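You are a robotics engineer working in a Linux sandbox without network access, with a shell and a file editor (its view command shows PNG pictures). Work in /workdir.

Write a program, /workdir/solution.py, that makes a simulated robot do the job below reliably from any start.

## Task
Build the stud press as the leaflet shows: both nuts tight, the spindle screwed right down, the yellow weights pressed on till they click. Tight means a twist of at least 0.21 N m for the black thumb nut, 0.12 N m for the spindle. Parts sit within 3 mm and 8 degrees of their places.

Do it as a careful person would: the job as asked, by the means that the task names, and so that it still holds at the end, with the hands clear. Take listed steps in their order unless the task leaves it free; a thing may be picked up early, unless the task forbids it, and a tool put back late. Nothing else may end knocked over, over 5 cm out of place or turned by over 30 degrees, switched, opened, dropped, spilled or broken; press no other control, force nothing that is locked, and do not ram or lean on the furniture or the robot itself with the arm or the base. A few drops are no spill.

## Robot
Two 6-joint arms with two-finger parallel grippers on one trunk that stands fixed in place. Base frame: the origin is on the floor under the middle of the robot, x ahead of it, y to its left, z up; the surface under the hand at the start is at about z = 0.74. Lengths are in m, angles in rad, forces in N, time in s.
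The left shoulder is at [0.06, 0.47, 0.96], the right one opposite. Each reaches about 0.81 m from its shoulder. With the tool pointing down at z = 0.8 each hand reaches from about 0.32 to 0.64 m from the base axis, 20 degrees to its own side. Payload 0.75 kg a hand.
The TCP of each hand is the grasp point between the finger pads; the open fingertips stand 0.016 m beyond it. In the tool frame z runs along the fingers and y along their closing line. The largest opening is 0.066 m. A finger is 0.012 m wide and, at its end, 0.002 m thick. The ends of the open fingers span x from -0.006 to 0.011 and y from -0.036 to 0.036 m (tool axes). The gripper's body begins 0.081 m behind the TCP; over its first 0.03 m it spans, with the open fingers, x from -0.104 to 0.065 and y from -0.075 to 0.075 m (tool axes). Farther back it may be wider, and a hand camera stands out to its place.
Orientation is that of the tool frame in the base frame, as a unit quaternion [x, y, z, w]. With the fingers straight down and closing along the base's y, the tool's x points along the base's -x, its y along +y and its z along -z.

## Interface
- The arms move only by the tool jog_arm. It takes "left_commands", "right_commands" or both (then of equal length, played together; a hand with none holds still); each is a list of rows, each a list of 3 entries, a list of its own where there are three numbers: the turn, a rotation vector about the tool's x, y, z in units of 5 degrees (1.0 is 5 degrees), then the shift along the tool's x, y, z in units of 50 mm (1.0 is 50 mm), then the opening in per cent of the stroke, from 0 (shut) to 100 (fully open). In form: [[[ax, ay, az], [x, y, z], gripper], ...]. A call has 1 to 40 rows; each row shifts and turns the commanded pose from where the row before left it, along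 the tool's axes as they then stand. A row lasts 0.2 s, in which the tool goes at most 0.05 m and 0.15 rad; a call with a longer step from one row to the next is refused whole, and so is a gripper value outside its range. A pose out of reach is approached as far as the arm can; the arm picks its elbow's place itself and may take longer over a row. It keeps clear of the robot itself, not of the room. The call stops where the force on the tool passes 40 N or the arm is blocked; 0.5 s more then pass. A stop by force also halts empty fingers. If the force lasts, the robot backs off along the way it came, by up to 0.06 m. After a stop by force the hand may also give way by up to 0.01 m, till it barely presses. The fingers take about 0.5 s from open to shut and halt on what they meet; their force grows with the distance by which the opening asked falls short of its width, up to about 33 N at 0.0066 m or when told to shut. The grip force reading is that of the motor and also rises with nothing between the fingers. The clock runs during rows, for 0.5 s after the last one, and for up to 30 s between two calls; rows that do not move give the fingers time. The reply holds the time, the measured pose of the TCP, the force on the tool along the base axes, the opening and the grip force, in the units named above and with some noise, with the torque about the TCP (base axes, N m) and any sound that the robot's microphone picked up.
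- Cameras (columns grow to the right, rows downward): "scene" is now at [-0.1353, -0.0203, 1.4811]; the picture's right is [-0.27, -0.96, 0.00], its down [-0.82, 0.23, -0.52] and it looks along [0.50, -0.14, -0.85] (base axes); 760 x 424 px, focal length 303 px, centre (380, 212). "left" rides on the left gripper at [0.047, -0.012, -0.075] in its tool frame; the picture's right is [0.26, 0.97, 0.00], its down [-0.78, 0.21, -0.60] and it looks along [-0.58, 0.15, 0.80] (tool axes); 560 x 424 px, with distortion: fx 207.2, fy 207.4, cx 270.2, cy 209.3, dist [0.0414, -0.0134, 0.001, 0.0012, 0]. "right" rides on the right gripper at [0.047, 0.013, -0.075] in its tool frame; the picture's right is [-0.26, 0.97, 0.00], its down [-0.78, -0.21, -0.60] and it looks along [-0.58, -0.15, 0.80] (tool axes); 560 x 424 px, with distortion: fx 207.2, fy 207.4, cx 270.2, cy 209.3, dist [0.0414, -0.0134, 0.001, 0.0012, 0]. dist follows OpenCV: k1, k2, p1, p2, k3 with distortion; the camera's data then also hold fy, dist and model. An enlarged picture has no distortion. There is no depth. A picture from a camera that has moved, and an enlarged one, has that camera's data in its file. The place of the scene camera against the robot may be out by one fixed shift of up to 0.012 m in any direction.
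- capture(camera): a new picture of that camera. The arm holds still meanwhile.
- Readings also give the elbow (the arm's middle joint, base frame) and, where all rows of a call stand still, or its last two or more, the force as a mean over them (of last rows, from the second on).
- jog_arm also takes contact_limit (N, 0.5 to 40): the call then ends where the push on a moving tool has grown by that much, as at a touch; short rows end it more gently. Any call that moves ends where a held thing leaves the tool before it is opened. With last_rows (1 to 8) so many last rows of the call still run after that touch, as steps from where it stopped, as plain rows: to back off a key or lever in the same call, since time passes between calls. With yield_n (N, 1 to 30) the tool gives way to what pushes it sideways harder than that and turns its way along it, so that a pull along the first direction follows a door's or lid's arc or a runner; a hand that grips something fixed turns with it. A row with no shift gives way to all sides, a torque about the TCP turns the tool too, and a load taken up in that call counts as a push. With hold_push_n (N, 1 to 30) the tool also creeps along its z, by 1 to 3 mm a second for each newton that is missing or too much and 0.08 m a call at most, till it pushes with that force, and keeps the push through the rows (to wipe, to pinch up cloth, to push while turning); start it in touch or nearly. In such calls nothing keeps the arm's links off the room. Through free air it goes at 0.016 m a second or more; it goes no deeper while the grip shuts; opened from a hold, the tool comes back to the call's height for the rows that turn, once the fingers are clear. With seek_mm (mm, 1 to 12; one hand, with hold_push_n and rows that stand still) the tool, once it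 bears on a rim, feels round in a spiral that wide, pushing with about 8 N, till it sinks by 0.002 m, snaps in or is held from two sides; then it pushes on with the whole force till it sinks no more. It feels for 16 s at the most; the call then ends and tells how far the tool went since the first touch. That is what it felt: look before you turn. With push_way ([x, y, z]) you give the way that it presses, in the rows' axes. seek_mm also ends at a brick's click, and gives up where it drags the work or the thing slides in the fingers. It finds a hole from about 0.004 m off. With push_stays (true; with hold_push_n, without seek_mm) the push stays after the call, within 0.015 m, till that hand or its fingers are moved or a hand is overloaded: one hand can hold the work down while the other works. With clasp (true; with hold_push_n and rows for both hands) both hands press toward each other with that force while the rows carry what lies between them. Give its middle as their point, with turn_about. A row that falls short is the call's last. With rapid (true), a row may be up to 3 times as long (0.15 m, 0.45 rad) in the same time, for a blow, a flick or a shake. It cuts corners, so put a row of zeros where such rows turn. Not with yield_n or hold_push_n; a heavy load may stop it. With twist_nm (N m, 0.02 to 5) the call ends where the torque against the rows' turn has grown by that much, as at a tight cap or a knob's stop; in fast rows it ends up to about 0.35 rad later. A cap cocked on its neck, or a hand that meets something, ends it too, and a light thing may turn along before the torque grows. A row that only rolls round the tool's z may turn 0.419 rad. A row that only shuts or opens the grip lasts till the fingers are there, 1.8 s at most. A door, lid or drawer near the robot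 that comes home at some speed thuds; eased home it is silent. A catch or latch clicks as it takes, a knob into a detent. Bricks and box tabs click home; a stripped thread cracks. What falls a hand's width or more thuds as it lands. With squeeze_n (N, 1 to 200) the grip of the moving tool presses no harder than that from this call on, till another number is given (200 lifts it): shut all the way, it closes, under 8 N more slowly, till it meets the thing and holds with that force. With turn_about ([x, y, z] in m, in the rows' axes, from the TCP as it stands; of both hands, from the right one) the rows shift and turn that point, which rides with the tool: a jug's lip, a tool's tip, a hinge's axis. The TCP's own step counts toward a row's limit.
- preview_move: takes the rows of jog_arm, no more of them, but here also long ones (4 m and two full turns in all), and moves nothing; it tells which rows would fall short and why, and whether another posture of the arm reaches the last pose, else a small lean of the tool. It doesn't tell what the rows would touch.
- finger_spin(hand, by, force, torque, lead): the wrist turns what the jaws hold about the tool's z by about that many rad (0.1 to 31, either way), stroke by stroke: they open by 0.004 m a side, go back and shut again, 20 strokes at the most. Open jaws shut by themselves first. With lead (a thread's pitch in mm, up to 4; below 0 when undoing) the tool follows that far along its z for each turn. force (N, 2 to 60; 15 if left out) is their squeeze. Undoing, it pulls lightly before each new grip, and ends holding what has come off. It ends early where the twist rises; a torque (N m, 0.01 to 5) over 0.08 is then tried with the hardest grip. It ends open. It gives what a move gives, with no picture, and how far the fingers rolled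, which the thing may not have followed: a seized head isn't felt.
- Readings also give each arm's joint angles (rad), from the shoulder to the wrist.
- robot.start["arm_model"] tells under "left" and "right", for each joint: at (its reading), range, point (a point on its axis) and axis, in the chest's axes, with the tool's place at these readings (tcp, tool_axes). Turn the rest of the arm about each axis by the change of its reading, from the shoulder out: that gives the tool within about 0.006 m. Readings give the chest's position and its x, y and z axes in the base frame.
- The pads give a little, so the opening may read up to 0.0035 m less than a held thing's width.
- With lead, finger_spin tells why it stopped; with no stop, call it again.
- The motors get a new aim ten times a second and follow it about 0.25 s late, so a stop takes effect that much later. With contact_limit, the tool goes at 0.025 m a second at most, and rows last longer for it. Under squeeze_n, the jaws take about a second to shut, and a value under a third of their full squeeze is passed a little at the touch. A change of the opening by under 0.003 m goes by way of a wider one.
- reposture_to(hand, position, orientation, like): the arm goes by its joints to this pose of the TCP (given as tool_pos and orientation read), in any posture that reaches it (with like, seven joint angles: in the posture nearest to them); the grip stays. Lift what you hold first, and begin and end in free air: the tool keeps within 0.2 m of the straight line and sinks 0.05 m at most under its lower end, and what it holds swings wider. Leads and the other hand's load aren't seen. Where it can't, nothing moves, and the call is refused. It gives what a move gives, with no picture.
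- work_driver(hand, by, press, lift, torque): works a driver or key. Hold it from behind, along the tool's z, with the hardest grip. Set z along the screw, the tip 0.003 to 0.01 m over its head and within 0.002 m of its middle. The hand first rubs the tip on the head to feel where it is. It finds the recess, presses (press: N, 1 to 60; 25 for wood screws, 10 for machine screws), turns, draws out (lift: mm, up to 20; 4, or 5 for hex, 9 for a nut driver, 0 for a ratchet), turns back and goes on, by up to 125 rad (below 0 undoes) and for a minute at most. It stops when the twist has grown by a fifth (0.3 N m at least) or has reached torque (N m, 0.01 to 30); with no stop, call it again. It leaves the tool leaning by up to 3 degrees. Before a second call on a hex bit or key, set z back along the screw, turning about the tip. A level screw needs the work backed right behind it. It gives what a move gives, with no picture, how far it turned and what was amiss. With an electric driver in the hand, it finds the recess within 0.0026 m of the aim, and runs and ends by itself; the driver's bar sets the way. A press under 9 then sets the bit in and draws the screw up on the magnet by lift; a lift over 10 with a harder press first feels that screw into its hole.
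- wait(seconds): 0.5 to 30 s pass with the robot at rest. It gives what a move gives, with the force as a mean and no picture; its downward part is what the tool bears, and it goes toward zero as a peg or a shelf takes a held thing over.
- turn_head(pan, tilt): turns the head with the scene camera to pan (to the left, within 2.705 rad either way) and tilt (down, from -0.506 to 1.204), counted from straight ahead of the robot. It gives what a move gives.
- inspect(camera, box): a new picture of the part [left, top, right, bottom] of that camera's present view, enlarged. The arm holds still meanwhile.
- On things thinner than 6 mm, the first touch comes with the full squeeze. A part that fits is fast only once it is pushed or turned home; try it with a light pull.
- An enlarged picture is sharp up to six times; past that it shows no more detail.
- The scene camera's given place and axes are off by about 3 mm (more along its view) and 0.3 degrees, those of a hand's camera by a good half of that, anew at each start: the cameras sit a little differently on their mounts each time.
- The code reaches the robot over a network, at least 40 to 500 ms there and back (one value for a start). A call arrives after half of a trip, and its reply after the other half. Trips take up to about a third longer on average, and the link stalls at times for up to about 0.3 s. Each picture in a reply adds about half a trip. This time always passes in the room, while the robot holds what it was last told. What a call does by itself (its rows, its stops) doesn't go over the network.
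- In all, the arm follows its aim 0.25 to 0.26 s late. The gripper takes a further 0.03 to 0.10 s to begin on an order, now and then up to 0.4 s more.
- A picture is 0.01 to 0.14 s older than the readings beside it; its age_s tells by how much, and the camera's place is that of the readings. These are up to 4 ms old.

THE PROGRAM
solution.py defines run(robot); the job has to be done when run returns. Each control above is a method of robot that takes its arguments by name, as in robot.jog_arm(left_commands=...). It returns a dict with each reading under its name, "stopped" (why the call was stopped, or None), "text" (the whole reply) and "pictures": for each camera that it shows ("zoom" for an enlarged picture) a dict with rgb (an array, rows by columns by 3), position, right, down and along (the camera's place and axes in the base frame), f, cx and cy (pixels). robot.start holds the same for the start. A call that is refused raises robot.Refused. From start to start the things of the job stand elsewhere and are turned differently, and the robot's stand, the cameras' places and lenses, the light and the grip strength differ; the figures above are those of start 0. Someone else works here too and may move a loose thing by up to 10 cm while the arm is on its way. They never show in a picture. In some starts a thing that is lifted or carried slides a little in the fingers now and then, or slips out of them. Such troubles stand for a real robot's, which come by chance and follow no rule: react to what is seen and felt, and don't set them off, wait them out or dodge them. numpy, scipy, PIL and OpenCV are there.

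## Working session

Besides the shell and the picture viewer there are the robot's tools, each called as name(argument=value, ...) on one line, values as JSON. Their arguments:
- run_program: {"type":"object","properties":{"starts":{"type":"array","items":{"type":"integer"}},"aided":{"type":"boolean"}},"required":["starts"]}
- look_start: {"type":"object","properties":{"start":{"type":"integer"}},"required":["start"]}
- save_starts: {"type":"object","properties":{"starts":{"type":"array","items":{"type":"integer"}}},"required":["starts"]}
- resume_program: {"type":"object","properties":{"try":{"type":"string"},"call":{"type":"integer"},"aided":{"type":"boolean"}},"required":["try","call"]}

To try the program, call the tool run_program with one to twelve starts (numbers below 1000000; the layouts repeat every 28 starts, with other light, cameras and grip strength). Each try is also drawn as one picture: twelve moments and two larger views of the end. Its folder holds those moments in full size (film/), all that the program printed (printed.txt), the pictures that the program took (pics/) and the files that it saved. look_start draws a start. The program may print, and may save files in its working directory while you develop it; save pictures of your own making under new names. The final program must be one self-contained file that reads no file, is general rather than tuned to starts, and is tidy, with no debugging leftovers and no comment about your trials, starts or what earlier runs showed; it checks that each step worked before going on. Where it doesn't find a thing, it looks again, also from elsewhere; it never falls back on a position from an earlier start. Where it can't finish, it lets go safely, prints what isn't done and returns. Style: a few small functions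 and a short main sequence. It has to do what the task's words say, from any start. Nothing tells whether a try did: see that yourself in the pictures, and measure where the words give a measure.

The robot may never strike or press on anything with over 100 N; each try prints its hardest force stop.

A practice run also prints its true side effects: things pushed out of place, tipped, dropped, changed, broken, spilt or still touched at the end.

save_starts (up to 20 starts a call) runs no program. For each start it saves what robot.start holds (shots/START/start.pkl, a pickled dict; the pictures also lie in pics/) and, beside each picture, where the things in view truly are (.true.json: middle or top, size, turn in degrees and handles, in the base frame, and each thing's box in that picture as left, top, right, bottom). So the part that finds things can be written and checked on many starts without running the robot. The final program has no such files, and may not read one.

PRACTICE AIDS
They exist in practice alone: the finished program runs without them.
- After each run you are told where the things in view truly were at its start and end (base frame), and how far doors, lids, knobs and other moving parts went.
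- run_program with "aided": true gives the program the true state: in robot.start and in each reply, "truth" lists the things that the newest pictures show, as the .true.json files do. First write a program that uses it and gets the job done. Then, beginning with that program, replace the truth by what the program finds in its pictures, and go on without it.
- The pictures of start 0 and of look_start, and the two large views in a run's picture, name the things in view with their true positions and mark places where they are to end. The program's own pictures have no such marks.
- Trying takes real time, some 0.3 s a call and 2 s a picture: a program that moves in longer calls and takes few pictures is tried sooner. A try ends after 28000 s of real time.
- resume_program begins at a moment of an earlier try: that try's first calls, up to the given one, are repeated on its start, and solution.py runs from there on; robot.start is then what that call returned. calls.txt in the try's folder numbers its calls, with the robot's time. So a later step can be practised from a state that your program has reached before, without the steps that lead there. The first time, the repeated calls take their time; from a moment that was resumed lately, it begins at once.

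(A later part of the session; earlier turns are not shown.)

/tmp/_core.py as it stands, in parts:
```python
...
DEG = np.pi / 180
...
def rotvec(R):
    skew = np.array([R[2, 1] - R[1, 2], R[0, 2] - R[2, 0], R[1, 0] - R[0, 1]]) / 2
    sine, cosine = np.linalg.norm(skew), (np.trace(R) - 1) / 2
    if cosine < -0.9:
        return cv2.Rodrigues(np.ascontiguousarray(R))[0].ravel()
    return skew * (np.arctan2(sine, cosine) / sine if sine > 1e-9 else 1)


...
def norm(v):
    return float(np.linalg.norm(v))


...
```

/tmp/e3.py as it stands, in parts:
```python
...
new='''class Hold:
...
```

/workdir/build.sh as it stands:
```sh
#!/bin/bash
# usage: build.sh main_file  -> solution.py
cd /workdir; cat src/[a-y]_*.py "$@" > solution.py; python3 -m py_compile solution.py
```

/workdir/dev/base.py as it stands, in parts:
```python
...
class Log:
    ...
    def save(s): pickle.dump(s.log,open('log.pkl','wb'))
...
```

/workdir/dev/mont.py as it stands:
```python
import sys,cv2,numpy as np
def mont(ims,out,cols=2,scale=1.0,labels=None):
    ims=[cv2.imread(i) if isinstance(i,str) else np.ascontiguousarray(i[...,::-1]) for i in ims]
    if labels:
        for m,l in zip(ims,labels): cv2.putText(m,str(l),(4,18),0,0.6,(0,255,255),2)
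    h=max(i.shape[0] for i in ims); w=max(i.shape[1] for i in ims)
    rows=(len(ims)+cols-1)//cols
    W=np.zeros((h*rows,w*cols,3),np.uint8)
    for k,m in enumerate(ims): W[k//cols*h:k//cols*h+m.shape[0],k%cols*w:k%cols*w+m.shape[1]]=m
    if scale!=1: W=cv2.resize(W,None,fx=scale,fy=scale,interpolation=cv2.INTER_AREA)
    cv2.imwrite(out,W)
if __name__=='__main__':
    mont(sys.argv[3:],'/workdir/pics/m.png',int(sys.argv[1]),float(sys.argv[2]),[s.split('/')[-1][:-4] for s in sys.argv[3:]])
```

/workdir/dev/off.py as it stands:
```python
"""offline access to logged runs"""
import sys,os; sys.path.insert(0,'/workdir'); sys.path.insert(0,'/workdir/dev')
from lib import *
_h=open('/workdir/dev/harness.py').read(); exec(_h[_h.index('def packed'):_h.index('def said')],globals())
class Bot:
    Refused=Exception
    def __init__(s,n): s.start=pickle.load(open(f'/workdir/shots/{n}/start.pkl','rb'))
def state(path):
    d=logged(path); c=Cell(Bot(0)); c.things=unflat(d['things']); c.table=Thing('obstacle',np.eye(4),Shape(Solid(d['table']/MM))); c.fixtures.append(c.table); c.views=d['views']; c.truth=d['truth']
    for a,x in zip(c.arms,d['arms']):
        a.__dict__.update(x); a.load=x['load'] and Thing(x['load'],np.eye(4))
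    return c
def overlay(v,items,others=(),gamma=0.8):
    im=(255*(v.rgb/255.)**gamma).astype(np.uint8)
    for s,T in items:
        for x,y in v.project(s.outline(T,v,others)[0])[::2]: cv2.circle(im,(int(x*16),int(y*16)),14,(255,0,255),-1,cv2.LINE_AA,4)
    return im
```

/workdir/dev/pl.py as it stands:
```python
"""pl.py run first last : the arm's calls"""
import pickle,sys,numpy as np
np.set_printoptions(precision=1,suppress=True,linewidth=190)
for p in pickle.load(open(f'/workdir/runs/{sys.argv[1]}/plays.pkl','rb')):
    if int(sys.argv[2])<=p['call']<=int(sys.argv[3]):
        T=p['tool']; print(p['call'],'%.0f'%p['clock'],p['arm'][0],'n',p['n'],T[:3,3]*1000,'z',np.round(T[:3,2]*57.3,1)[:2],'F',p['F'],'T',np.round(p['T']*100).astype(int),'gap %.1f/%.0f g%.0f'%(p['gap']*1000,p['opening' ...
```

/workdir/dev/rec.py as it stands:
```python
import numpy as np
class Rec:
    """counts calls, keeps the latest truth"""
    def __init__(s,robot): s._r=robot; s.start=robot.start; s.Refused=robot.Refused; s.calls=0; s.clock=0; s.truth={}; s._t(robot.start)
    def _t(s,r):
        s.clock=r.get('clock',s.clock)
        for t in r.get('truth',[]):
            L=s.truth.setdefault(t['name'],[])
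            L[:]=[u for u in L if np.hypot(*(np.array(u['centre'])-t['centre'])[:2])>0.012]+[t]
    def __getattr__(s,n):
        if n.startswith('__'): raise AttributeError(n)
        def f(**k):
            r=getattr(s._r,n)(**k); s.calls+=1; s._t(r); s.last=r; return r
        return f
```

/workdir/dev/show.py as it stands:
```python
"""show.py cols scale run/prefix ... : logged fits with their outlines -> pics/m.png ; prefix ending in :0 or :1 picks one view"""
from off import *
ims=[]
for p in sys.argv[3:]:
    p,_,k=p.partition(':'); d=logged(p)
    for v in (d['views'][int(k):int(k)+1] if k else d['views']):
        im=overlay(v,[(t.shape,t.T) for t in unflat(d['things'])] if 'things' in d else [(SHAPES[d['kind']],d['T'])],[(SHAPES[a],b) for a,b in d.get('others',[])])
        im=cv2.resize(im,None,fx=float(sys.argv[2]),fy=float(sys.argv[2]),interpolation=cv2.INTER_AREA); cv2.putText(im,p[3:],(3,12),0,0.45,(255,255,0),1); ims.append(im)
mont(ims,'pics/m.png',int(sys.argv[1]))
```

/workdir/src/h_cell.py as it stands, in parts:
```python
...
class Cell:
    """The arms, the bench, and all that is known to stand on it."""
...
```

```bash
cd /workdir; cat > dev/t_fix.py <<'E'
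from off import *
import glob
# size of the fix at the tool, in logged states
rows=[]
c=Cell(Bot(0))
for p in sorted(glob.glob('runs/03[3-9]_*/s*.pkl')):
    d=pickle.load(open(p,'rb'))
    for a,x in zip(c.arms,d['arms']):
        a.offsets=x['offsets']; rows.append((norm(rotvec(x['fix'][:3,:3]))/DEG,a.name,p))
u={round(r[0],4):r for r in rows}; rows=sorted(u.values(),reverse=True)
print(len(rows),np.percentile([r[0] for r in rows],[50,90,99]).round(2).tolist()); print(*rows[:5],sep='\n')
E
./py dev/t_fix.py 2>&1 | tail; grep -h " align " runs/03[3-9]_*/log.txt | sed 's/\[ */[/g; s/  */ /g' | awk '{print}' | python3 -c "
import sys,re,numpy as np
L=[]
for l in sys.stdin:
    m=re.search(r'd \[(.*?)\] \[(.*?)\] q (\S+)',l); L.append([*map(float,m[1].split()),*map(float,m[2].split()),float(m[3])])
L=np.array(L); print(len(L)); print(np.percentile(abs(L),[50,90,99,100],axis=0).round(2)); print(np.percentile(L[:,6],[0,1,10]))
"; ls runs/040_start29/pics | tail -2; python3 -c "
from PIL import Image
import glob
f=sorted(glob.glob('/workdir/runs/040_start29/pics/*.png'))[-4:]
m=Image.new('RGB',(1600,303))
for i,p in enumerate(f): m.paste(Image.open(p).resize((400,303)),(400*i,0))
m.save('/workdir/pics/m.png'); print(f)"
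```

```text
471 [0.1, 0.24, 0.45]
(1.0940834687589234, 'right', 'runs/034_start21/s0920_survey.pkl')
(0.5841489448007825, 'left', 'runs/034_start21/s1300_survey.pkl')
(0.5545030857987918, 'right', 'runs/033_start12/s1081_end.pkl')
(0.524459676445134, 'left', 'runs/039_start53/s0441_trouble.pkl')
(0.4661495604386898, 'right', 'runs/034_start21/s1596_trouble.pkl')
689_zoom.json
689_zoom.png
['/workdir/runs/040_start29/pics/676_zoom.png', '/workdir/runs/040_start29/pics/677_zoom.png', '/workdir/runs/040_start29/pics/688_right.png', '/workdir/runs/040_start29/pics/689_zoom.png']Traceback (most recent call last):
  File "<string>", line 5, in <module>
    m=re.search(r'd \[(.*?)\] \[(.*?)\] q (\S+)',l); L.append([*map(float,m[1].split()),*map(float,m[2].split()),float(m[3])])
                                                              ^^^^^^^^^^^^^^^^^^^^^^^^^^^^^^^^^^^^^^^^^^^^^^^^^^^^^^^^^^^^^^^
ValueError: could not convert string to float: '740.1]'
```

View /workdir/pics/m.png

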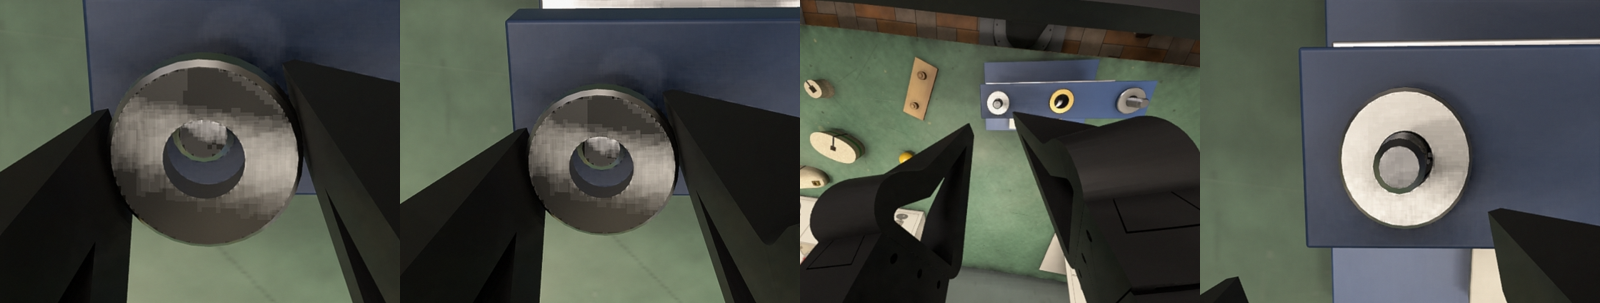

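```bash
cd /workdir; ./build.sh dev/harness.py; cp -r src old/src_041; N=1 ONLY= timeout 250 ./py dev/virt.py 039_start50/s0195_survey 2>&1 | tail -4
```

```text
  File "/workdir/dev/off.py", line 9, in state
    d=logged(path); c=Cell(Bot(0)); c.things=unflat(d['things']); c.table=Thing('obstacle',np.eye(4),Shape(Solid(d['table']/MM))); c.fixtures.append(c.table); c.views=d['views']; c.truth=d['truth']
  File "<string>", line 11, in logged
IndexError: list index out of range
```

```bash
cd /workdir; cat dev/lib.py | head; N=2 timeout 400 ./py dev/virt.py 039_start50/s0198_survey 2>&1 | tail -6
```

```text
import sys,glob,pickle,time; sys.path.insert(0,'/workdir/dev'); sys.path.insert(0,'/workdir')
import numpy as np
np.set_printoptions(precision=2,suppress=True,linewidth=170)
_src=''.join(open(f).read() for f in sorted(glob.glob('/workdir/src/[a-y]_*.py')))
open('/tmp/_core.py','w').write(_src)
exec(compile(_src,'/tmp/_core.py','exec'),globals())
from mont import mont
def asview(d):
    v=View.__new__(View); v.__dict__.update(d); return v
def rect(v,T,w,h,s,grid=10):
start 039_start50_s0198_survey bed(32,-0,124): fenL0 | sim 38s cpu 2s []
```

run_program(starts=[32,34,38,40,41,42,43,57])

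```text
start 32: the program ran to its end; ended at 2472 s after 1306 calls; force stops 0; side effects: none; picture: runs/041_start32/film.png
truly, at the start (base frame, m): press bed middle [0.522, 0.143, 0.817], turned -82.0 degrees; black anvil die middle [0.533, 0.295, 0.783], turned -83.0 degrees; white fence bar middle [0.42, 0.088, 0.748], turned 105.0 degrees; ram plate middle [0.369, 0.278, 0.746], turned 104.0 degrees; steel punch die middle [0.626, 0.028, 0.765], turned 142.0 degrees; blue cross bar middle [0.44, 0.352, 0.748], turned -88.0 degrees; red rubber spring middle [0.371, -0.06, 0.762], turned -176.0 degrees; brass guide bush middle [0.573, 0.004, 0.748], turned 15.0 degrees; thick washer middle [0.423, -0.214, 0.755], turned -84.0 degrees; red rubber spring middle [0.638, -0.105, 0.762], turned 28.0 degrees; brass guide bush middle [0.456, -0.046, 0.748], turned -78.0 degrees; thick washer middle [0.479, -0.209, 0.755], turned -84.0 degrees; black thumb nut middle [0.306, -0.025, 0.747], turned 15.0 degrees; black thumb nut middle [0.319, -0.096, 0.747], turned -166.0 degrees; spindle middle [0.557, 0.54, 0.751], turned -41.0 degrees; yellow fly weight middle [0.579, -0.223, 0.753], turned 133.0 degrees
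truly, at the end (base frame, m): press bed middle [0.324, 0.005, 0.817], turned -90.0 degrees; black anvil die middle [0.318, 0.005, 0.763], turned -120.0 degrees; white fence bar middle [0.361, 0.005, 0.77], turned 91.0 degrees; ram plate middle [0.318, 0.005, 0.818], turned -90.0 degrees; steel punch die middle [0.318, 0.006, 0.819], turned 142.0 degrees; blue cross bar middle [0.317, 0.006, 0.87], turned -90.0 degrees; red rubber spring middle [0.317, 0.064, 0.784], turned -146.0 degrees; red rubber spring middle [0.317, -0.052, 0.784], turned -15.0 degrees; black thumb nut middle [0.318, 0.064, 0.887], turned -3.0 degrees; black thumb nut middle [0.318, -0.052, 0.887], turned -157.0 degrees; spindle middle [0.317, 0.006, 0.886], turned -91.0 degrees; yellow fly weight middle [0.318, 0.054, 0.929], turned -152.0 degrees; yellow fly weight middle [0.316, -0.042, 0.929], turned 88.0 degrees; hip section middle [0.36, -0.51, 0.758], turned -90.0 degrees; neck section middle [0.35, -0.39, 0.75], turned -60.0 degrees; wooden top knob middle [0.455, -0.52, 0.755], turned 90.0 degrees
That didn't work: the bush slipped out of the fingers
That didn't work: the cross bar isn't where it was
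The press is built.

start 34: the program ran to its end; ended at 2029 s after 1432 calls; force stops 0; side effects: none; picture: runs/041_start34/film.png
truly, at the start (base frame, m): press bed middle [0.462, 0.045, 0.817], turned -81.0 degrees; black anvil die middle [0.517, 0.207, 0.783], turned -87.0 degrees; white fence bar middle [0.654, -0.087, 0.748], turned 96.0 degrees; ram plate middle [0.348, 0.061, 0.746], turned -90.0 degrees; steel punch die middle [0.325, 0.26, 0.765], turned -10.0 degrees; blue cross bar middle [0.401, 0.266, 0.748], turned -94.0 degrees; red rubber spring middle [0.283, -0.024, 0.762], turned 74.0 degrees; brass guide bush middle [0.369, -0.099, 0.748], turned 8.0 degrees; thick washer middle [0.385, -0.274, 0.755], turned -91.0 degrees; red rubber spring middle [0.327, -0.314, 0.762], turned 164.0 degrees; brass guide bush middle [0.588, -0.05, 0.748], turned 98.0 degrees; thick washer middle [0.441, -0.275, 0.755], turned -91.0 degrees; black thumb nut middle [0.412, -0.152, 0.747], turned 39.0 degrees; black thumb nut middle [0.328, -0.25, 0.747], turned -11.0 degrees; spindle middle [0.444, 0.24, 0.761], turned -51.0 degrees; yellow fly weight middle [0.4, -0.342, 0.753], turned -26.0 degrees
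truly, at the end (base frame, m): press bed middle [0.324, 0.004, 0.817], turned -40.0 degrees; black anvil die middle [0.321, -0.001, 0.763], turned -85.0 degrees; white fence bar middle [0.349, 0.032, 0.77], turned -40.0 degrees; ram plate middle [0.321, -0.002, 0.818], turned 140.0 degrees; steel punch die middle [0.321, -0.001, 0.819], turned -50.0 degrees; blue cross bar middle [0.321, -0.002, 0.87], turned -40.0 degrees; red rubber spring middle [0.365, -0.039, 0.784], turned 169.0 degrees; thick washer middle [0.365, -0.039, 0.878], turned -115.0 degrees; red rubber spring middle [0.277, 0.037, 0.784], turned -41.0 degrees; brass guide bush middle [0.365, -0.039, 0.815], turned 59.0 degrees; thick washer middle [0.276, 0.036, 0.878], turned -70.0 degrees; black thumb nut middle [0.276, 0.037, 0.887], turned 25.0 degrees; black thumb nut middle [0.365, -0.038, 0.887], turned -56.0 degrees; spindle middle [0.321, -0.002, 0.887], turned 129.0 degrees; yellow fly weight middle [0.29, 0.036, 0.93], turned -93.0 degrees; yellow fly weight middle [0.351, -0.039, 0.93], turned 31.0 degrees
That didn't work: the nut isn't where it was
The press is built.

start 38: the program ran to its end; ended at 1618 s after 1246 calls; force stops 0; side effects: none; picture: runs/041_start38/film.png
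truly, at the start (base frame, m): press bed middle [0.511, -0.008, 0.817], turned -76.0 degrees; black anvil die middle [0.56, 0.13, 0.783], turned -90.0 degrees; white fence bar middle [0.342, -0.196, 0.748], turned -70.0 degrees; ram plate middle [0.354, 0.063, 0.746], turned -118.0 degrees; steel punch die middle [0.32, 0.192, 0.765], turned 75.0 degrees; blue cross bar middle [0.477, 0.306, 0.748], turned -93.0 degrees; red rubber spring middle [0.304, -0.084, 0.762], turned 18.0 degrees; brass guide bush middle [0.538, -0.204, 0.748], turned -88.0 degrees; thick washer middle [0.337, -0.361, 0.755], turned -70.0 degrees; red rubber spring middle [0.702, -0.188, 0.762], turned 170.0 degrees; brass guide bush middle [0.395, -0.06, 0.748], turned -79.0 degrees; thick washer middle [0.389, -0.342, 0.755], turned -70.0 degrees; black thumb nut middle [0.42, -0.2, 0.747], turned 60.0 degrees; black thumb nut middle [0.484, -0.162, 0.747], turned -142.0 degrees; spindle middle [0.596, 0.342, 0.751], turned -138.0 degrees; yellow fly weight middle [0.469, -0.339, 0.753], turned -30.0 degrees
truly, at the end (base frame, m): press bed middle [0.35, 0.014, 0.817], turned -60.0 degrees; black anvil die middle [0.345, 0.01, 0.763], turned -150.0 degrees; white fence bar middle [0.383, 0.033, 0.77], turned 119.0 degrees; ram plate middle [0.345, 0.011, 0.818], turned 120.0 degrees; steel punch die middle [0.346, 0.012, 0.819], turned 45.0 degrees; blue cross bar middle [0.345, 0.011, 0.87], turned 120.0 degrees; red rubber spring middle [0.316, 0.061, 0.784], turned 32.0 degrees; red rubber spring middle [0.374, -0.04, 0.784], turned 155.0 degrees; brass guide bush middle [0.373, -0.04, 0.815], turned -142.0 degrees; black thumb nut middle [0.374, -0.04, 0.887], turned 42.0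 degrees; black thumb nut middle [0.316, 0.061, 0.887], turned -116.0 degrees; spindle middle [0.345, 0.011, 0.887], turned 124.0 degrees; yellow fly weight middle [0.372, -0.029, 0.929], turned -87.0 degrees; yellow fly weight middle [0.319, 0.051, 0.929], turned -72.0 degrees; neck section middle [0.35, -0.54, 0.75], turned -60.0 degrees; washer rest middle [0.362, -0.351, 0.748], turned -70.0 degrees
The press is built.

start 40: the program ran to its end; ended at 1628 s after 1049 calls; force stops 0; side effects: none; picture: runs/041_start40/film.png
truly, at the start (base frame, m): press bed middle [0.422, -0.037, 0.817], turned 70.0 degrees; black anvil die middle [0.486, 0.149, 0.783], turned -86.0 degrees; white fence bar middle [0.414, -0.2, 0.748], turned 81.0 degrees; ram plate middle [0.342, 0.173, 0.746], turned 82.0 degrees; steel punch die middle [0.411, 0.182, 0.765], turned 89.0 degrees; blue cross bar middle [0.302, 0.321, 0.748], turned -154.0 degrees; red rubber spring middle [0.409, -0.427, 0.762], turned 160.0 degrees; brass guide bush middle [0.358, -0.398, 0.748], turned 176.0 degrees; thick washer middle [0.295, -0.335, 0.755], turned -89.0 degrees; red rubber spring middle [0.588, -0.19, 0.762], turned 87.0 degrees; brass guide bush middle [0.265, -0.209, 0.748], turned 70.0 degrees; thick washer middle [0.351, -0.334, 0.755], turned -89.0 degrees; black thumb nut middle [0.309, -0.139, 0.747], turned 100.0 degrees; black thumb nut middle [0.346, -0.235, 0.747], turned 6.0 degrees; spindle middle [0.49, 0.385, 0.751], turned -20.0 degrees; yellow fly weight middle [0.546, -0.261, 0.753], turned 95.0 degrees
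truly, at the end (base frame, m): press bed middle [0.303, -0.01, 0.817], turned 100.0 degrees; black anvil die middle [0.31, -0.01, 0.763], turned -125.0 degrees; white fence bar middle [0.267, -0.017, 0.77], turned 100.0 degrees; ram plate middle [0.31, -0.01, 0.818], turned -80.0 degrees; steel punch die middle [0.31, -0.01, 0.819], turned 99.0 degrees; blue cross bar middle [0.31, -0.01, 0.87], turned 100.0 degrees; red rubber spring middle [0.299, 0.048, 0.784], turned 80.0 degrees; brass guide bush middle [0.299, 0.048, 0.815], turned 110.0 degrees; thick washer middle [0.3, 0.047, 0.878], turned -173.0 degrees; red rubber spring middle [0.319, -0.067, 0.784], turned 112.0 degrees; brass guide bush middle [0.319, -0.066, 0.815], turned 36.0 degrees; thick washer middle [0.32, -0.066, 0.878], turned -65.0 degrees; black thumb nut middle [0.299, 0.048, 0.887], turned -47.0 degrees; black thumb nut middle [0.319, -0.066, 0.887], turned -15.0 degrees; spindle middle [0.31, -0.01, 0.886], turned 87.0 degrees; yellow fly weight middle [0.312, 0.038, 0.929], turned -177.0 degrees
That didn't work: the ram plate isn't where it was
The press is built.

start 41: the program ran to its end; ended at 3504 s after 1395 calls; force stops 0; side effects: press spindle on the floor; picture: runs/041_start41/film.png
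truly, at the start (base frame, m): press bed middle [0.398, 0.015, 0.817], turned 113.0 degrees; black anvil die middle [0.487, 0.193, 0.783], turned -90.0 degrees; white fence bar middle [0.273, 0.095, 0.748], turned 98.0 degrees; ram plate middle [0.312, 0.438, 0.746], turned -6.0 degrees; steel punch die middle [0.43, 0.234, 0.751], turned -88.0 degrees; blue cross bar middle [0.35, 0.286, 0.748], turned -89.0 degrees; red rubber spring middle [0.4, -0.258, 0.762], turned -158.0 degrees; brass guide bush middle [0.321, -0.296, 0.748], turned -115.0 degrees; thick washer middle [0.251, -0.238, 0.755], turned -77.0 degrees; red rubber spring middle [0.425, -0.197, 0.762], turned 113.0 degrees; brass guide bush middle [0.515, -0.233, 0.748], turned 81.0 degrees; thick washer middle [0.305, -0.226, 0.755], turned -77.0 degrees; black thumb nut middle [0.323, -0.12, 0.747], turned -137.0 degrees; black thumb nut middle [0.444, -0.131, 0.747], turned 48.0 degrees; spindle middle [0.487, 0.333, 0.787], turned 0.0 degrees; yellow fly weight middle [0.463, -0.319, 0.753], turned -62.0 degrees
truly, at the end (base frame, m): press bed middle [0.309, -0.007, 0.817], turned 111.0 degrees; black anvil die middle [0.314, -0.005, 0.763], turned -99.0 degrees; white fence bar middle [0.272, -0.02, 0.77], turned 111.0 degrees; ram plate middle [0.314, -0.004, 0.818], turned -69.0 degrees; steel punch die middle [0.314, -0.004, 0.819], turned 2.0 degrees; blue cross bar middle [0.315, -0.005, 0.87], turned -69.0 degrees; red rubber spring middle [0.335, -0.059, 0.784], turned -107.0 degrees; red rubber spring middle [0.293, 0.05, 0.784], turned 23.0 degrees; black thumb nut middle [0.293, 0.049, 0.887], turned 91.0 degrees; black thumb nut middle [0.335, -0.059, 0.887], turned 6.0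 degrees; yellow fly weight middle [0.463, -0.319, 0.753], turned -62.0 degrees; yellow fly weight middle [0.549, -0.163, 0.753], turned 127.0 degrees; washer rest middle [0.277, -0.232, 0.748], turned -77.0 degrees; neck section middle [0.3, -0.44, 0.75], turned -60.0 degrees; rib section middle [0.41, -0.43, 0.754], turned -110.0 degrees; hip section middle [0.31, -0.56, 0.758], turned -90.0 degrees
That didn't work: the spring isn't where it was
That didn't work: the spindle doesn't go on
The left hand is in trouble: there is no free spot for the spindle
That didn't work: the spindle isn't where it was
That didn't work: the spindle isn't where it was
That didn't work: the spindle isn't where it was
That didn't work: the spindle can't be taken as planned
That didn't work: the spindle isn't where it was
That didn't work: the spindle isn't where it was
dev cap reached

start 42: the program ran to its end; ended at 1870 s after 1305 calls; force stops 0; side effects: none; picture: runs/041_start42/film.png
truly, at the start (base frame, m): press bed middle [0.62, -0.064, 0.817], turned 103.0 degrees; black anvil die middle [0.528, 0.162, 0.783], turned -68.0 degrees; white fence bar middle [0.356, 0.107, 0.748], turned 155.0 degrees; ram plate middle [0.311, 0.385, 0.746], turned 103.0 degrees; steel punch die middle [0.599, 0.186, 0.765], turned -99.0 degrees; blue cross bar middle [0.422, 0.448, 0.748], turned -69.0 degrees; red rubber spring middle [0.316, -0.346, 0.762], turned 35.0 degrees; brass guide bush middle [0.293, -0.126, 0.748], turned 111.0 degrees; thick washer middle [0.3, -0.244, 0.755], turned -87.0 degrees; red rubber spring middle [0.462, -0.219, 0.762], turned -70.0 degrees; brass guide bush middle [0.297, 0.047, 0.748], turned -30.0 degrees; thick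 washer middle [0.355, -0.241, 0.755], turned -87.0 degrees; black thumb nut middle [0.397, -0.101, 0.747], turned -123.0 degrees; black thumb nut middle [0.395, -0.187, 0.747], turned -13.0 degrees; spindle middle [0.476, 0.292, 0.787], turned 22.0 degrees; yellow fly weight middle [0.571, -0.354, 0.753], turned 110.0 degrees
truly, at the end (base frame, m): press bed middle [0.32, -0.003, 0.817], turned -74.0 degrees; black anvil die middle [0.315, -0.005, 0.763], turned -119.0 degrees; white fence bar middle [0.357, 0.007, 0.77], turned 106.0 degrees; ram plate middle [0.314, -0.006, 0.818], turned 106.0 degrees; steel punch die middle [0.314, -0.005, 0.819], turned -98.0 degrees; blue cross bar middle [0.315, -0.005, 0.87], turned -74.0 degrees; red rubber spring middle [0.33, -0.06, 0.784], turned 65.0 degrees; brass guide bush middle [0.33, -0.061, 0.815], turned 78.0 degrees; red rubber spring middle [0.298, 0.051, 0.784], turned -39.0 degrees; black thumb nut middle [0.298, 0.051, 0.887], turned -46.0 degrees; black thumb nut middle [0.33, -0.06, 0.887], turned -89.0 degrees; spindle middle [0.315, -0.005, 0.886], turned -89.0 degrees; yellow fly weight middle [0.314, 0.043, 0.929], turned 157.0 degrees; yellow fly weight middle [0.316, -0.053, 0.929], turned 79.0 degrees; neck section middle [0.35, -0.44, 0.75], turned -60.0 degrees; hip section middle [0.36, -0.56, 0.758], turned -90.0 degrees
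That didn't work: the ram plate isn't where it was
The press is built.

start 43: the program ran to its end; ended at 1700 s after 1277 calls; force stops 0; side effects: none; picture: runs/041_start43/film.png
truly, at the start (base frame, m): press bed middle [0.495, -0.077, 0.817], turned -90.0 degrees; black anvil die middle [0.579, 0.144, 0.783], turned -91.0 degrees; white fence bar middle [0.38, -0.021, 0.748], turned -158.0 degrees; ram plate middle [0.369, 0.188, 0.746], turned -86.0 degrees; steel punch die middle [0.303, 0.038, 0.765], turned 135.0 degrees; blue cross bar middle [0.438, 0.127, 0.748], turned 94.0 degrees; red rubber spring middle [0.508, -0.221, 0.762], turned -155.0 degrees; brass guide bush middle [0.553, -0.422, 0.748], turned 20.0 degrees; thick washer middle [0.301, -0.367, 0.755], turned -89.0 degrees; red rubber spring middle [0.624, -0.138, 0.762], turned 172.0 degrees; brass guide bush middle [0.385, -0.088, 0.748], turned -30.0 degrees; thick washer middle [0.357, -0.366, 0.755], turned -89.0 degrees; black thumb nut middle [0.373, -0.151, 0.747], turned 131.0 degrees; black thumb nut middle [0.408, -0.293, 0.747], turned -148.0 degrees; spindle middle [0.503, 0.249, 0.758], turned 109.0 degrees; yellow fly weight middle [0.486, -0.339, 0.753], turned -101.0 degrees
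truly, at the end (base frame, m): press bed middle [0.352, -0.002, 0.817], turned -48.0 degrees; black anvil die middle [0.347, -0.006, 0.763], turned -138.0 degrees; ram plate middle [0.347, -0.007, 0.818], turned 132.0 degrees; steel punch die middle [0.347, -0.007, 0.819], turned 86.0 degrees; blue cross bar middle [0.348, -0.006, 0.87], turned 132.0 degrees; red rubber spring middle [0.385, -0.049, 0.784], turned -155.0 degrees; brass guide bush middle [0.308, 0.037, 0.815], turned 47.0 degrees; thick washer middle [0.385, -0.05, 0.878], turned -138.0 degrees; red rubber spring middle [0.309, 0.038, 0.784], turned 159.0 degrees; brass guide bush middle [0.386, -0.049, 0.815], turned -63.0 degrees; thick washer middle [0.308, 0.037, 0.878], turned 26.0 degrees; black thumb nut middle [0.308, 0.037, 0.887], turned 110.0 degrees; black thumb nut middle [0.386, -0.049, 0.887], turned -169.0 degrees; spindle middle [0.348, -0.006, 0.887], turned -43.0 degrees; yellow fly weight middle [0.383, -0.039, 0.93], turned -142.0 degrees; yellow fly weight middle [0.312, 0.027, 0.929], turned 79.0 degrees
That didn't work: the ram plate slipped out of the fingers
The press is built.

start 57: the program ran to its end; ended at 2240 s after 1324 calls; force stops 0; side effects: none; picture: runs/041_start57/film.png
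truly, at the start (base frame, m): press bed middle [0.468, 0.15, 0.817], turned -88.0 degrees; black anvil die middle [0.463, 0.297, 0.783], turned -101.0 degrees; white fence bar middle [0.314, -0.113, 0.748], turned 131.0 degrees; ram plate middle [0.297, 0.326, 0.746], turned -108.0 degrees; steel punch die middle [0.332, 0.162, 0.765], turned 101.0 degrees; blue cross bar middle [0.38, 0.353, 0.748], turned -90.0 degrees; red rubber spring middle [0.461, -0.055, 0.762], turned -107.0 degrees; brass guide bush middle [0.56, 0.006, 0.748], turned 32.0 degrees; thick washer middle [0.256, -0.196, 0.755], turned -109.0 degrees; red rubber spring middle [0.507, 0.01, 0.762], turned -41.0 degrees; brass guide bush middle [0.363, 0.072, 0.748], turned -84.0 degrees; thick washer middle [0.309, -0.215, 0.755], turned -109.0 degrees; black thumb nut middle [0.338, -0.004, 0.747], turned 139.0 degrees; black thumb nut middle [0.394, -0.133, 0.747], turned 116.0 degrees; spindle middle [0.526, 0.487, 0.751], turned -94.0 degrees; yellow fly weight middle [0.423, -0.241, 0.753], turned -159.0 degrees
truly, at the end (base frame, m): press bed middle [0.275, 0.02, 0.817], turned -92.0 degrees; black anvil die middle [0.269, 0.02, 0.763], turned -77.0 degrees; white fence bar middle [0.312, 0.018, 0.77], turned -92.0 degrees; ram plate middle [0.268, 0.019, 0.818], turned -92.0 degrees; steel punch die middle [0.269, 0.019, 0.819], turned 85.0 degrees; blue cross bar middle [0.269, 0.021, 0.87], turned -92.0 degrees; red rubber spring middle [0.267, -0.038, 0.784], turned 176.0 degrees; red rubber spring middle [0.272, 0.078, 0.784], turned 69.0 degrees; thick washer middle [0.271, 0.077, 0.878], turned -152.0 degrees; black thumb nut middle [0.271, 0.078, 0.887], turned 102.0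 degrees; black thumb nut middle [0.267, -0.038, 0.887], turned 96.0 degrees; spindle middle [0.269, 0.021, 0.887], turned -85.0 degrees; yellow fly weight middle [0.273, -0.027, 0.93], turned -169.0 degrees; yellow fly weight middle [0.265, 0.068, 0.93], turned -50.0 degrees; hip section middle [0.31, -0.51, 0.758], turned -90.0 degrees; neck section middle [0.3, -0.39, 0.75], turned -60.0 degrees
That didn't work: the bush slipped out of the fingers
The press is built.
```

```bash
cd /workdir
awk '/do_step step13/{f=1} f' runs/041_start41/log.txt | sed 's/\[ */[/g; s/  */ /g' | cut -c1-175 | head -90
```

```text
[912 1499] > do_step step13:spindle
[912 1499] > pick L spindle@[480, 331, 745] hold-7~0w22
[915 1511] measure spindle [480.6 331.1 746.5] lean 1.3 d [0.1 0.5 1.3] [1. -0.5 -0.5] q 0.45
[919 1515] measure spindle [480.9 331.2 746.6] lean 1.0 d [0.3 0.1 0.1] [-0.4 -0.2 -0.5] q 0.44
[924 1518] measure spindle [478.7 326.4 746.8] lean 4.0 d [-2.2 -4.8 0.2] [-4.7 1.8 0.6] q 0.49
[928 1526] check_load spindle [311.6 -7.9 887.1] lean 1.5 d [0.7 -1.2 -0.7] [-0.9 -0.7 0.1] q 0.42
[929 1526] align bed [308.2 -6.5 740.4] lean 0.1 d [-0.7 -0.3 0.4] [0.1 0. -0.2] q 0.55
[929 1526] sight cross bar [308.5 -6.5 861.1] lean 0.0 d [0.3 0. 0.1] [0. 0. -0.1] q 0.72
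[937 1534] peck 32.0 False [-0.5 -0.1 31.9] [0.3 0.6 -0.1] F [-1. 1.2 3.9] T [110. 100. 50.] gap 21.3 
[940 1535] check_load spindle [308.6 -5.8 879.6] lean 0.9 d [0.7 -0.8 -1. ] [-0.5 -0.7 0.3] q 0.45
[941 1535] align bed [307.4 -7. 739.9] lean 0.3 d [-0.8 -0.5 -0.1] [0.2 0.2 0.1] q 0.49
[941 1535] sight cross bar [307.7 -7. 861. ] lean 0.0 d [0.3 -0. 0. ] [0. 0. -0.1] q 0.44
[948 1542] peck 32.0 False [-0.5 -0.2 31.9] [0.3 0.6 0. ] F [-1.9 1.2 4.7] T [70. -30. -10.] gap 21.3 
[951 1542] check_load spindle [309.1 -6.3 877.6] lean 0.5 d [0.9 -0.9 -0.9] [-0.5 -0.9 0.3] q 0.44
[952 1542] align bed [307. -6.4 740. ] lean 0.3 d [-0.3 0.6 -0. ] [0.2 0.2 0.1] q 0.49
[952 1542] sight cross bar [307.3 -6.4 861. ] lean 0.0 d [0.3 -0. 0. ] [0. 0. -0.1] q 0.42
[959 1550] peck 32.0 False [-0.7 -0.4 31.9] [-0.2 0.2 -0.1] F [-3.2 4.4 4.8] T [60. 140. -60.] gap 21.1 
[962 1551] check_load spindle [308.6 -6.4 881.6] lean 0.9 d [0.9 -0.5 -0.9] [-0.3 -0.9 0.4] q 0.44
[963 1551] align bed [307.6 -5.7 739.7] lean 0.3 d [0.6 0.6 -0.3] [0.3 0.2 0.1] q 0.52
[963 1551] sight cross bar [308. -5.8 861. ] lean 0.0 d [0.3 -0. -0. ] [0. 0. -0.1] q 0.68
[972 1559] peck 32.0 False [-0.8 -1.1 31.9] [-0. 0.5 -0. ] F [-3.5 3.1 3.9] T [-100. -60. -20.] gap 21.0 
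[975 1560] check_load spindle [307.6 -1.6 882. ] lean 2.8 d [-0.7 1.1 0.4] [1. 0.4 0.6] q 0.43
[976 1560] align bed [306.8 -2.7 739.9] lean 0.8 d [-0.9 3. -0.1] [0.8 0.3 0.3] q 0.42
[976 1560] sight cross bar [307.1 -2.7 861. ] lean 0.0 d [0.3 -0. -0. ] [0. 0. -0.2] q 0.57
[979 1563] check_load spindle [311.3 -2.4 885.2] lean 0.8 d [0.8 -0.2 -0.9] [0. -0.8 0.7] q 0.44
[980 1563] align bed [307.6 -5.5 741.7] lean 0.4 d [0.8 -2.8 1.7] [0.4 0.2 0. ] q 0.53
[980 1563] sight cross bar [307.9 -5.5 861. ] lean 0.0 d [0.3 -0. -0. ] [0. 0. -0.1] q 0.68
[995 1577] peck 32.0 False [0.2 0.1 30.2] [0.3 -0.2 0.1] F [-2.3 5.8 2.3] T [90. -80. 10.] gap 21.0 
[998 1578] check_load spindle [308.4 -8.8 884.5] lean 0.7 d [1.3 -1.6 -0.7] [-1.2 -1.3 0.3] q 0.41
[999 1578] align bed [305.8 -2.4 739.6] lean 1.0 d [-1.8 3.2 -0.4] [0.9 0.5 0.1] q 0.53
[999 1578] sight cross bar [306.1 -2.4 861. ] lean 0.0 d [0.3 -0. -0. ] [0. 0. -0.1] q 0.55
[1011 1590] peck 32.0 False [0.3 -0.5 32. ] [-0. 0.1 0. ] F [-3.2 3.3 4.1] T [-60. 30. 30.] gap 21.0 
[1014 1591] check_load spindle [308.2 -3.6 883. ] lean 1.3 d [1.1 -1.2 -0.9] [-0.8 -1.1 0.4] q 0.42
[1015 1591] align bed [307.4 -5.7 740.7] lean 0.5 d [1.6 -3.3 0.7] [0.4 0.3 -0. ] q 0.56
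[1015 1591] sight cross bar [307.7 -5.7 861. ] lean 0.0 d [0.3 -0. 0. ] [0. 0. -0.] q 0.70
[1026 1601] peck 32.0 False [0.2 0.2 31.5] [-0.1 -0.1 0.1] F [-3.9 5.1 4.4] T [40. 60. 0.] gap 21.0 
[1029 1602] check_load spindle [306.5 -4.9 878.1] lean 1.4 d [1.3 -1.2 -0.9] [-0.8 -1.3 0.4] q 0.43
[1030 1602] align bed [307.4 -5.7 739.9] lean 0.6 d [0. -0.1 -0.1] [0.5 0.4 0.2] q 0.54
[1030 1602] sight cross bar [307.7 -5.8 861. ] lean 0.0 d [0.3 -0.1 -0. ] [0. 0. -0.] q 0.70
[1040 1612] peck 32.0 False [0.3 -0.7 30.8] [0.3 0.6 -0.1] F [-3.1 4.4 4.7] T [50. -50. 30.] gap 21.0 
[1043 1613] check_load spindle [308.7 -7.2 884.1] lean 0.7 d [1.1 -1.1 -0.9] [-0.7 -1.1 0.5] q 0.41
[1044 1613] align bed [305.5 -4.4 739.6] lean 0.7 d [-1.9 1.3 -0.4] [0.5 0.5 -0.3] q 0.44
[1044 1613] sight cross bar [305.8 -4.5 861. ] lean 0.0 d [0.3 -0.1 -0. ] [0. 0. 0.] q 0.33
[1047 1615] check_load spindle [308.2 -6.8 887.9] lean 0.7 d [1.1 -1.1 -0.9] [-0.7 -1.1 0.5] q 0.41
[1048 1615] align bed [307.6 -5.9 740.4] lean 0.4 d [2.1 -1.5 0.4] [0.3 0.3 0.1] q 0.56
[1048 1615] sight cross bar [307.9 -6. 861. ] lean 0.0 d [0.3 -0.1 -0. ] [0. 0. -0.] q 0.73
[1055 1623] peck 32.0 False [-0.7 0.9 32.1] [0.7 0.5 -0. ] F [-2.7 4.9 2.8] T [-110. 10. -30.] gap 21.0 
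[1058 1623] check_load spindle [309.3 -6.3 881. ] lean 0.4 d [1.1 -1.1 -0.9] [-0.7 -1.1 0.5] q 0.42
[1059 1623] align bed [307.6 -6.2 740.4] lean 0.4 d [-0. -0.3 0.4] [0.3 0.3 -0. ] q 0.56
[1059 1623] sight cross bar [307.9 -6.3 861. ] lean 0.0 d [0.3 -0.1 0. ] [0. 0. -0.] q 0.71
[1065 1630] peck 32.0 False [0.3 0.2 31.6] [0.3 -0.1 0.2] F [-2.5 5.3 3.6] T [30. 80. 0.] gap 21.0 
[1068 1631] check_load spindle [308.4 -6.3 882.2] lean 0.7 d [1.2 -1.1 -0.9] [-0.7 -1.1 0.5] q 0.42
[1069 1631] align bed [307.2 -5.3 740.1] lean 0.5 d [-0.4 0.9 0.1] [0.3 0.3 0. ] q 0.54
[1069 1631] sight cross bar [307.5 -5.5 861. ] lean 0.0 d [0.3 -0.2 0. ] [0. 0. -0.] q 0.65
[1080 1641] peck 32.0 False [-0.8 0.7 32. ] [0.7 0.5 -0.2] F [-2.9 5.3 3.8] T [10. 100. 30.] gap 21.0 
[1083 1642] check_load spindle [310.8 -5.2 880.8] lean 0.5 d [1. -1.1 -0.9] [-0.8 -1. 0.5] q 0.41
[1084 1642] align bed [307.2 -5.8 740.4] lean 0.4 d [0.1 -0.5 0.4] [0.3 0.3 0. ] q 0.53
[1084 1642] sight cross bar [307.5 -6. 861. ] lean 0.0 d [0.3 -0.2 0. ] [0. 0. 0.] q 0.63
[1095 1652] peck 32.0 False [-0.6 -0.4 31.1] [0.3 0.7 -0. ] F [-1. 1.2 5. ] T [0. 10. 0.] gap 21.0 
[1098 1653] check_load spindle [308.7 -5.4 880.4] lean 1.5 d [0.2 -0.5 -0.7] [-0.4 -0.1 0.1] q 0.39
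[1099 1653] align bed [307.6 -6.1 740.3] lean 0.4 d [0.4 -0.2 0.3] [0.3 0.3 -0. ] q 0.54
[1099 1653] sight cross bar [307.9 -6.2 861. ] lean 0.0 d [0.3 -0.2 0. ] [0. 0. -0.] q 0.70
[1099 1653] TROUBLE do_step Trouble("the spindle doesn't go on")
[1099 1653] > clear_hands
[1100 1655] > set_down L
[1102 1655] check_load spindle [308.4 -4.9 881. ] lean 1.6 d [0.3 -0.3 -0.6] [-0.2 -0.1 0.2] q 0.39
[1102 1655] TROUBLE set_down Trouble('there is no free spot for the spindle')
[1104 1660] ! left left joints allow a turn about the tool's z of: [2.793, -3.142] | stopped in row 1 (left hand): the force on the tool changed by as much as was asked; the c
[1107 1663] ! left left joints allow a turn about the tool's z of: [2.793, -3.142] | heard: thud, thud F [0.4 -0.4 -1.6] T [-70. -40. 70.] gap 30.2 
[1108 1668] > survey
[1114 1668] follow_bed bed [307.7 -6.3 740. ] lean 0.0 d [0.1 -0.3 0. ] [0. 0. -0.3] q 0.42
[1114 1668] find bed 0.22 (array([307.5, -6.4, 740. ]), 0)
[1114 1668] find spindle 0.34 (array([205.9, -221.3, 742.1]), 26)
[1114 1668] > look_round spindle [block@[480, 270, 740] rest@[271, -233, 740] weight@[541, -165, 740]] [[0.2 -0.2 0.8]]
[1116 1704] find spindle hand 0.11 (array([304. , -14.7, 864.4]), 26)
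[1119 1731] find spindle hand 0.08 (array([544.3, 589.9, 746. ]), 59)
[1121 1742] find spindle hand 0.21 (array([700.3, -2.8, 746.3]), 68)
[1124 1780] find spindle hand 0.23 (array([669.2, -263.4, 744.6]), 65)
[1125 1780] find spindle hand 0.13 (array([292.7, -11.4, 842.7]), 21)
[1127 1828] find spindle hand 0.19 (array([314.8, 2.6, 873.9]), 9)
[1130 1847] find spindle hand 0.15 (array([655.6, 473.1, 744.2]), 64)
[1132 1855] find spindle hand 0.00 (array([472. , 326.7, 744.4]), 9)
[1135 1869] find spindle hand 0.00 (array([480.5, 330.3, 746. ]), 0)
[1137 1890] find spindle hand 0.10 (array([490.7, 54.5, 744.2]), 68)
[1140 1904] find spindle hand 0.00 (array([481.1, 328.4, 746.3]), 3)
[1142 1910] find spindle hand 0.00 (array([483.6, 323.9, 745.8]), 8)
[1145 1921] find spindle hand 0.06 (array([447.5, -561.5, 745.8]), 67)
[1147 1945] find spindle hand 0.01 (array([377.6, -386.5, 741.1]), 20)
[1147 1945] bed bed@[308, -6, 740] 111 lacks [] clutter 7
[1147 1945] > do_step step13:spindle
```

```bash
cd /workdir; ./py dev/show.py 4 0.7 041_start41/v0924 041_start41/v0928 041_start41/v1047 041_start41/v1098 2>&1 | tail -3; python3 dev/pl.py 041_start41 919 937 | cut -c1-140
```

```text
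920 1516 l n 1 [481.6 329.7 825. ] z [7.4 1.5] F [-2.9  1.   0.9] T [-6  1  5] gap 34.1/34 g0  
921 1517 l n 1 [481.  330.7 824.1] z [7.2 1.8] F [-2.6  0.4  0.3] T [ 6 -6 -2] gap 21.4/0 g33  
922 1518 l n 2 [481.  330.6 824.1] z [7.2 1.8] F [-2.4  0.3  0.7] T [ 5 -4  1] gap 21.4/0 g33  
925 1521 l n 4 [481.6 329.2 870.4] z [6.8 1.7] F [ 0.7 -0.2 -4.1] T [2 2 3] gap 21.4/0 g33  
926 1526 l n 20 [309.2  -7.8 963.1] z [ 8.7 -5.7] F [1.  0.3 0.6] T [ 2  3 -1] gap 21.4/0 g33  
930 1528 l n 2 [308.5  -7.5 959.2] z [ 7.3 -5. ] F [-3.1  6.4 -3.6] T [-2 -3  1] gap 21.4/0 g33  
931 1528 l n 1 [308.8  -7.4 956.8] z [ 7.2 -4.7] F [-1.3  3.2 -1.9] T [-3 -4  4] gap 21.3/0 g33  
932 1529 l n 1 [307.3  -7.5 956.5] z [ 6.8 -4.7] F [-0.4  0.8 -1.9] T [ 6 -1 -7] gap 21.3/0 g33  
933 1530 l n 1 [309.5  -9.1 957. ] z [ 7.4 -5.2] F [ 2.7 -3.7 -1.2] T [ 6  4 -6] gap 21.3/0 g32  
934 1531 l n 1 [308.3  -7.6 956.6] z [ 7.1 -4.8] F [-0.5 -0.2 -1.5] T [ 0 -6 -3] gap 21.3/0 g33  
935 1532 l n 1 [308.3  -7.7 956.2] z [ 7.  -4.8] F [-1.   0.5 -1.3] T [3 3 6] gap 21.3/0 g33  
936 1533 l n 1 [308.1  -7.7 955. ] z [ 6.9 -4.7] F [-1.1  2.3  1.1] T [13  7  5] gap 21.3/0 g33  
937 1534 l n 1 [308.6  -8.  955. ] z [ 7.  -4.8] F [-1.   1.2  3.9] T [11 10  5] gap 21.3/0 g33  
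```

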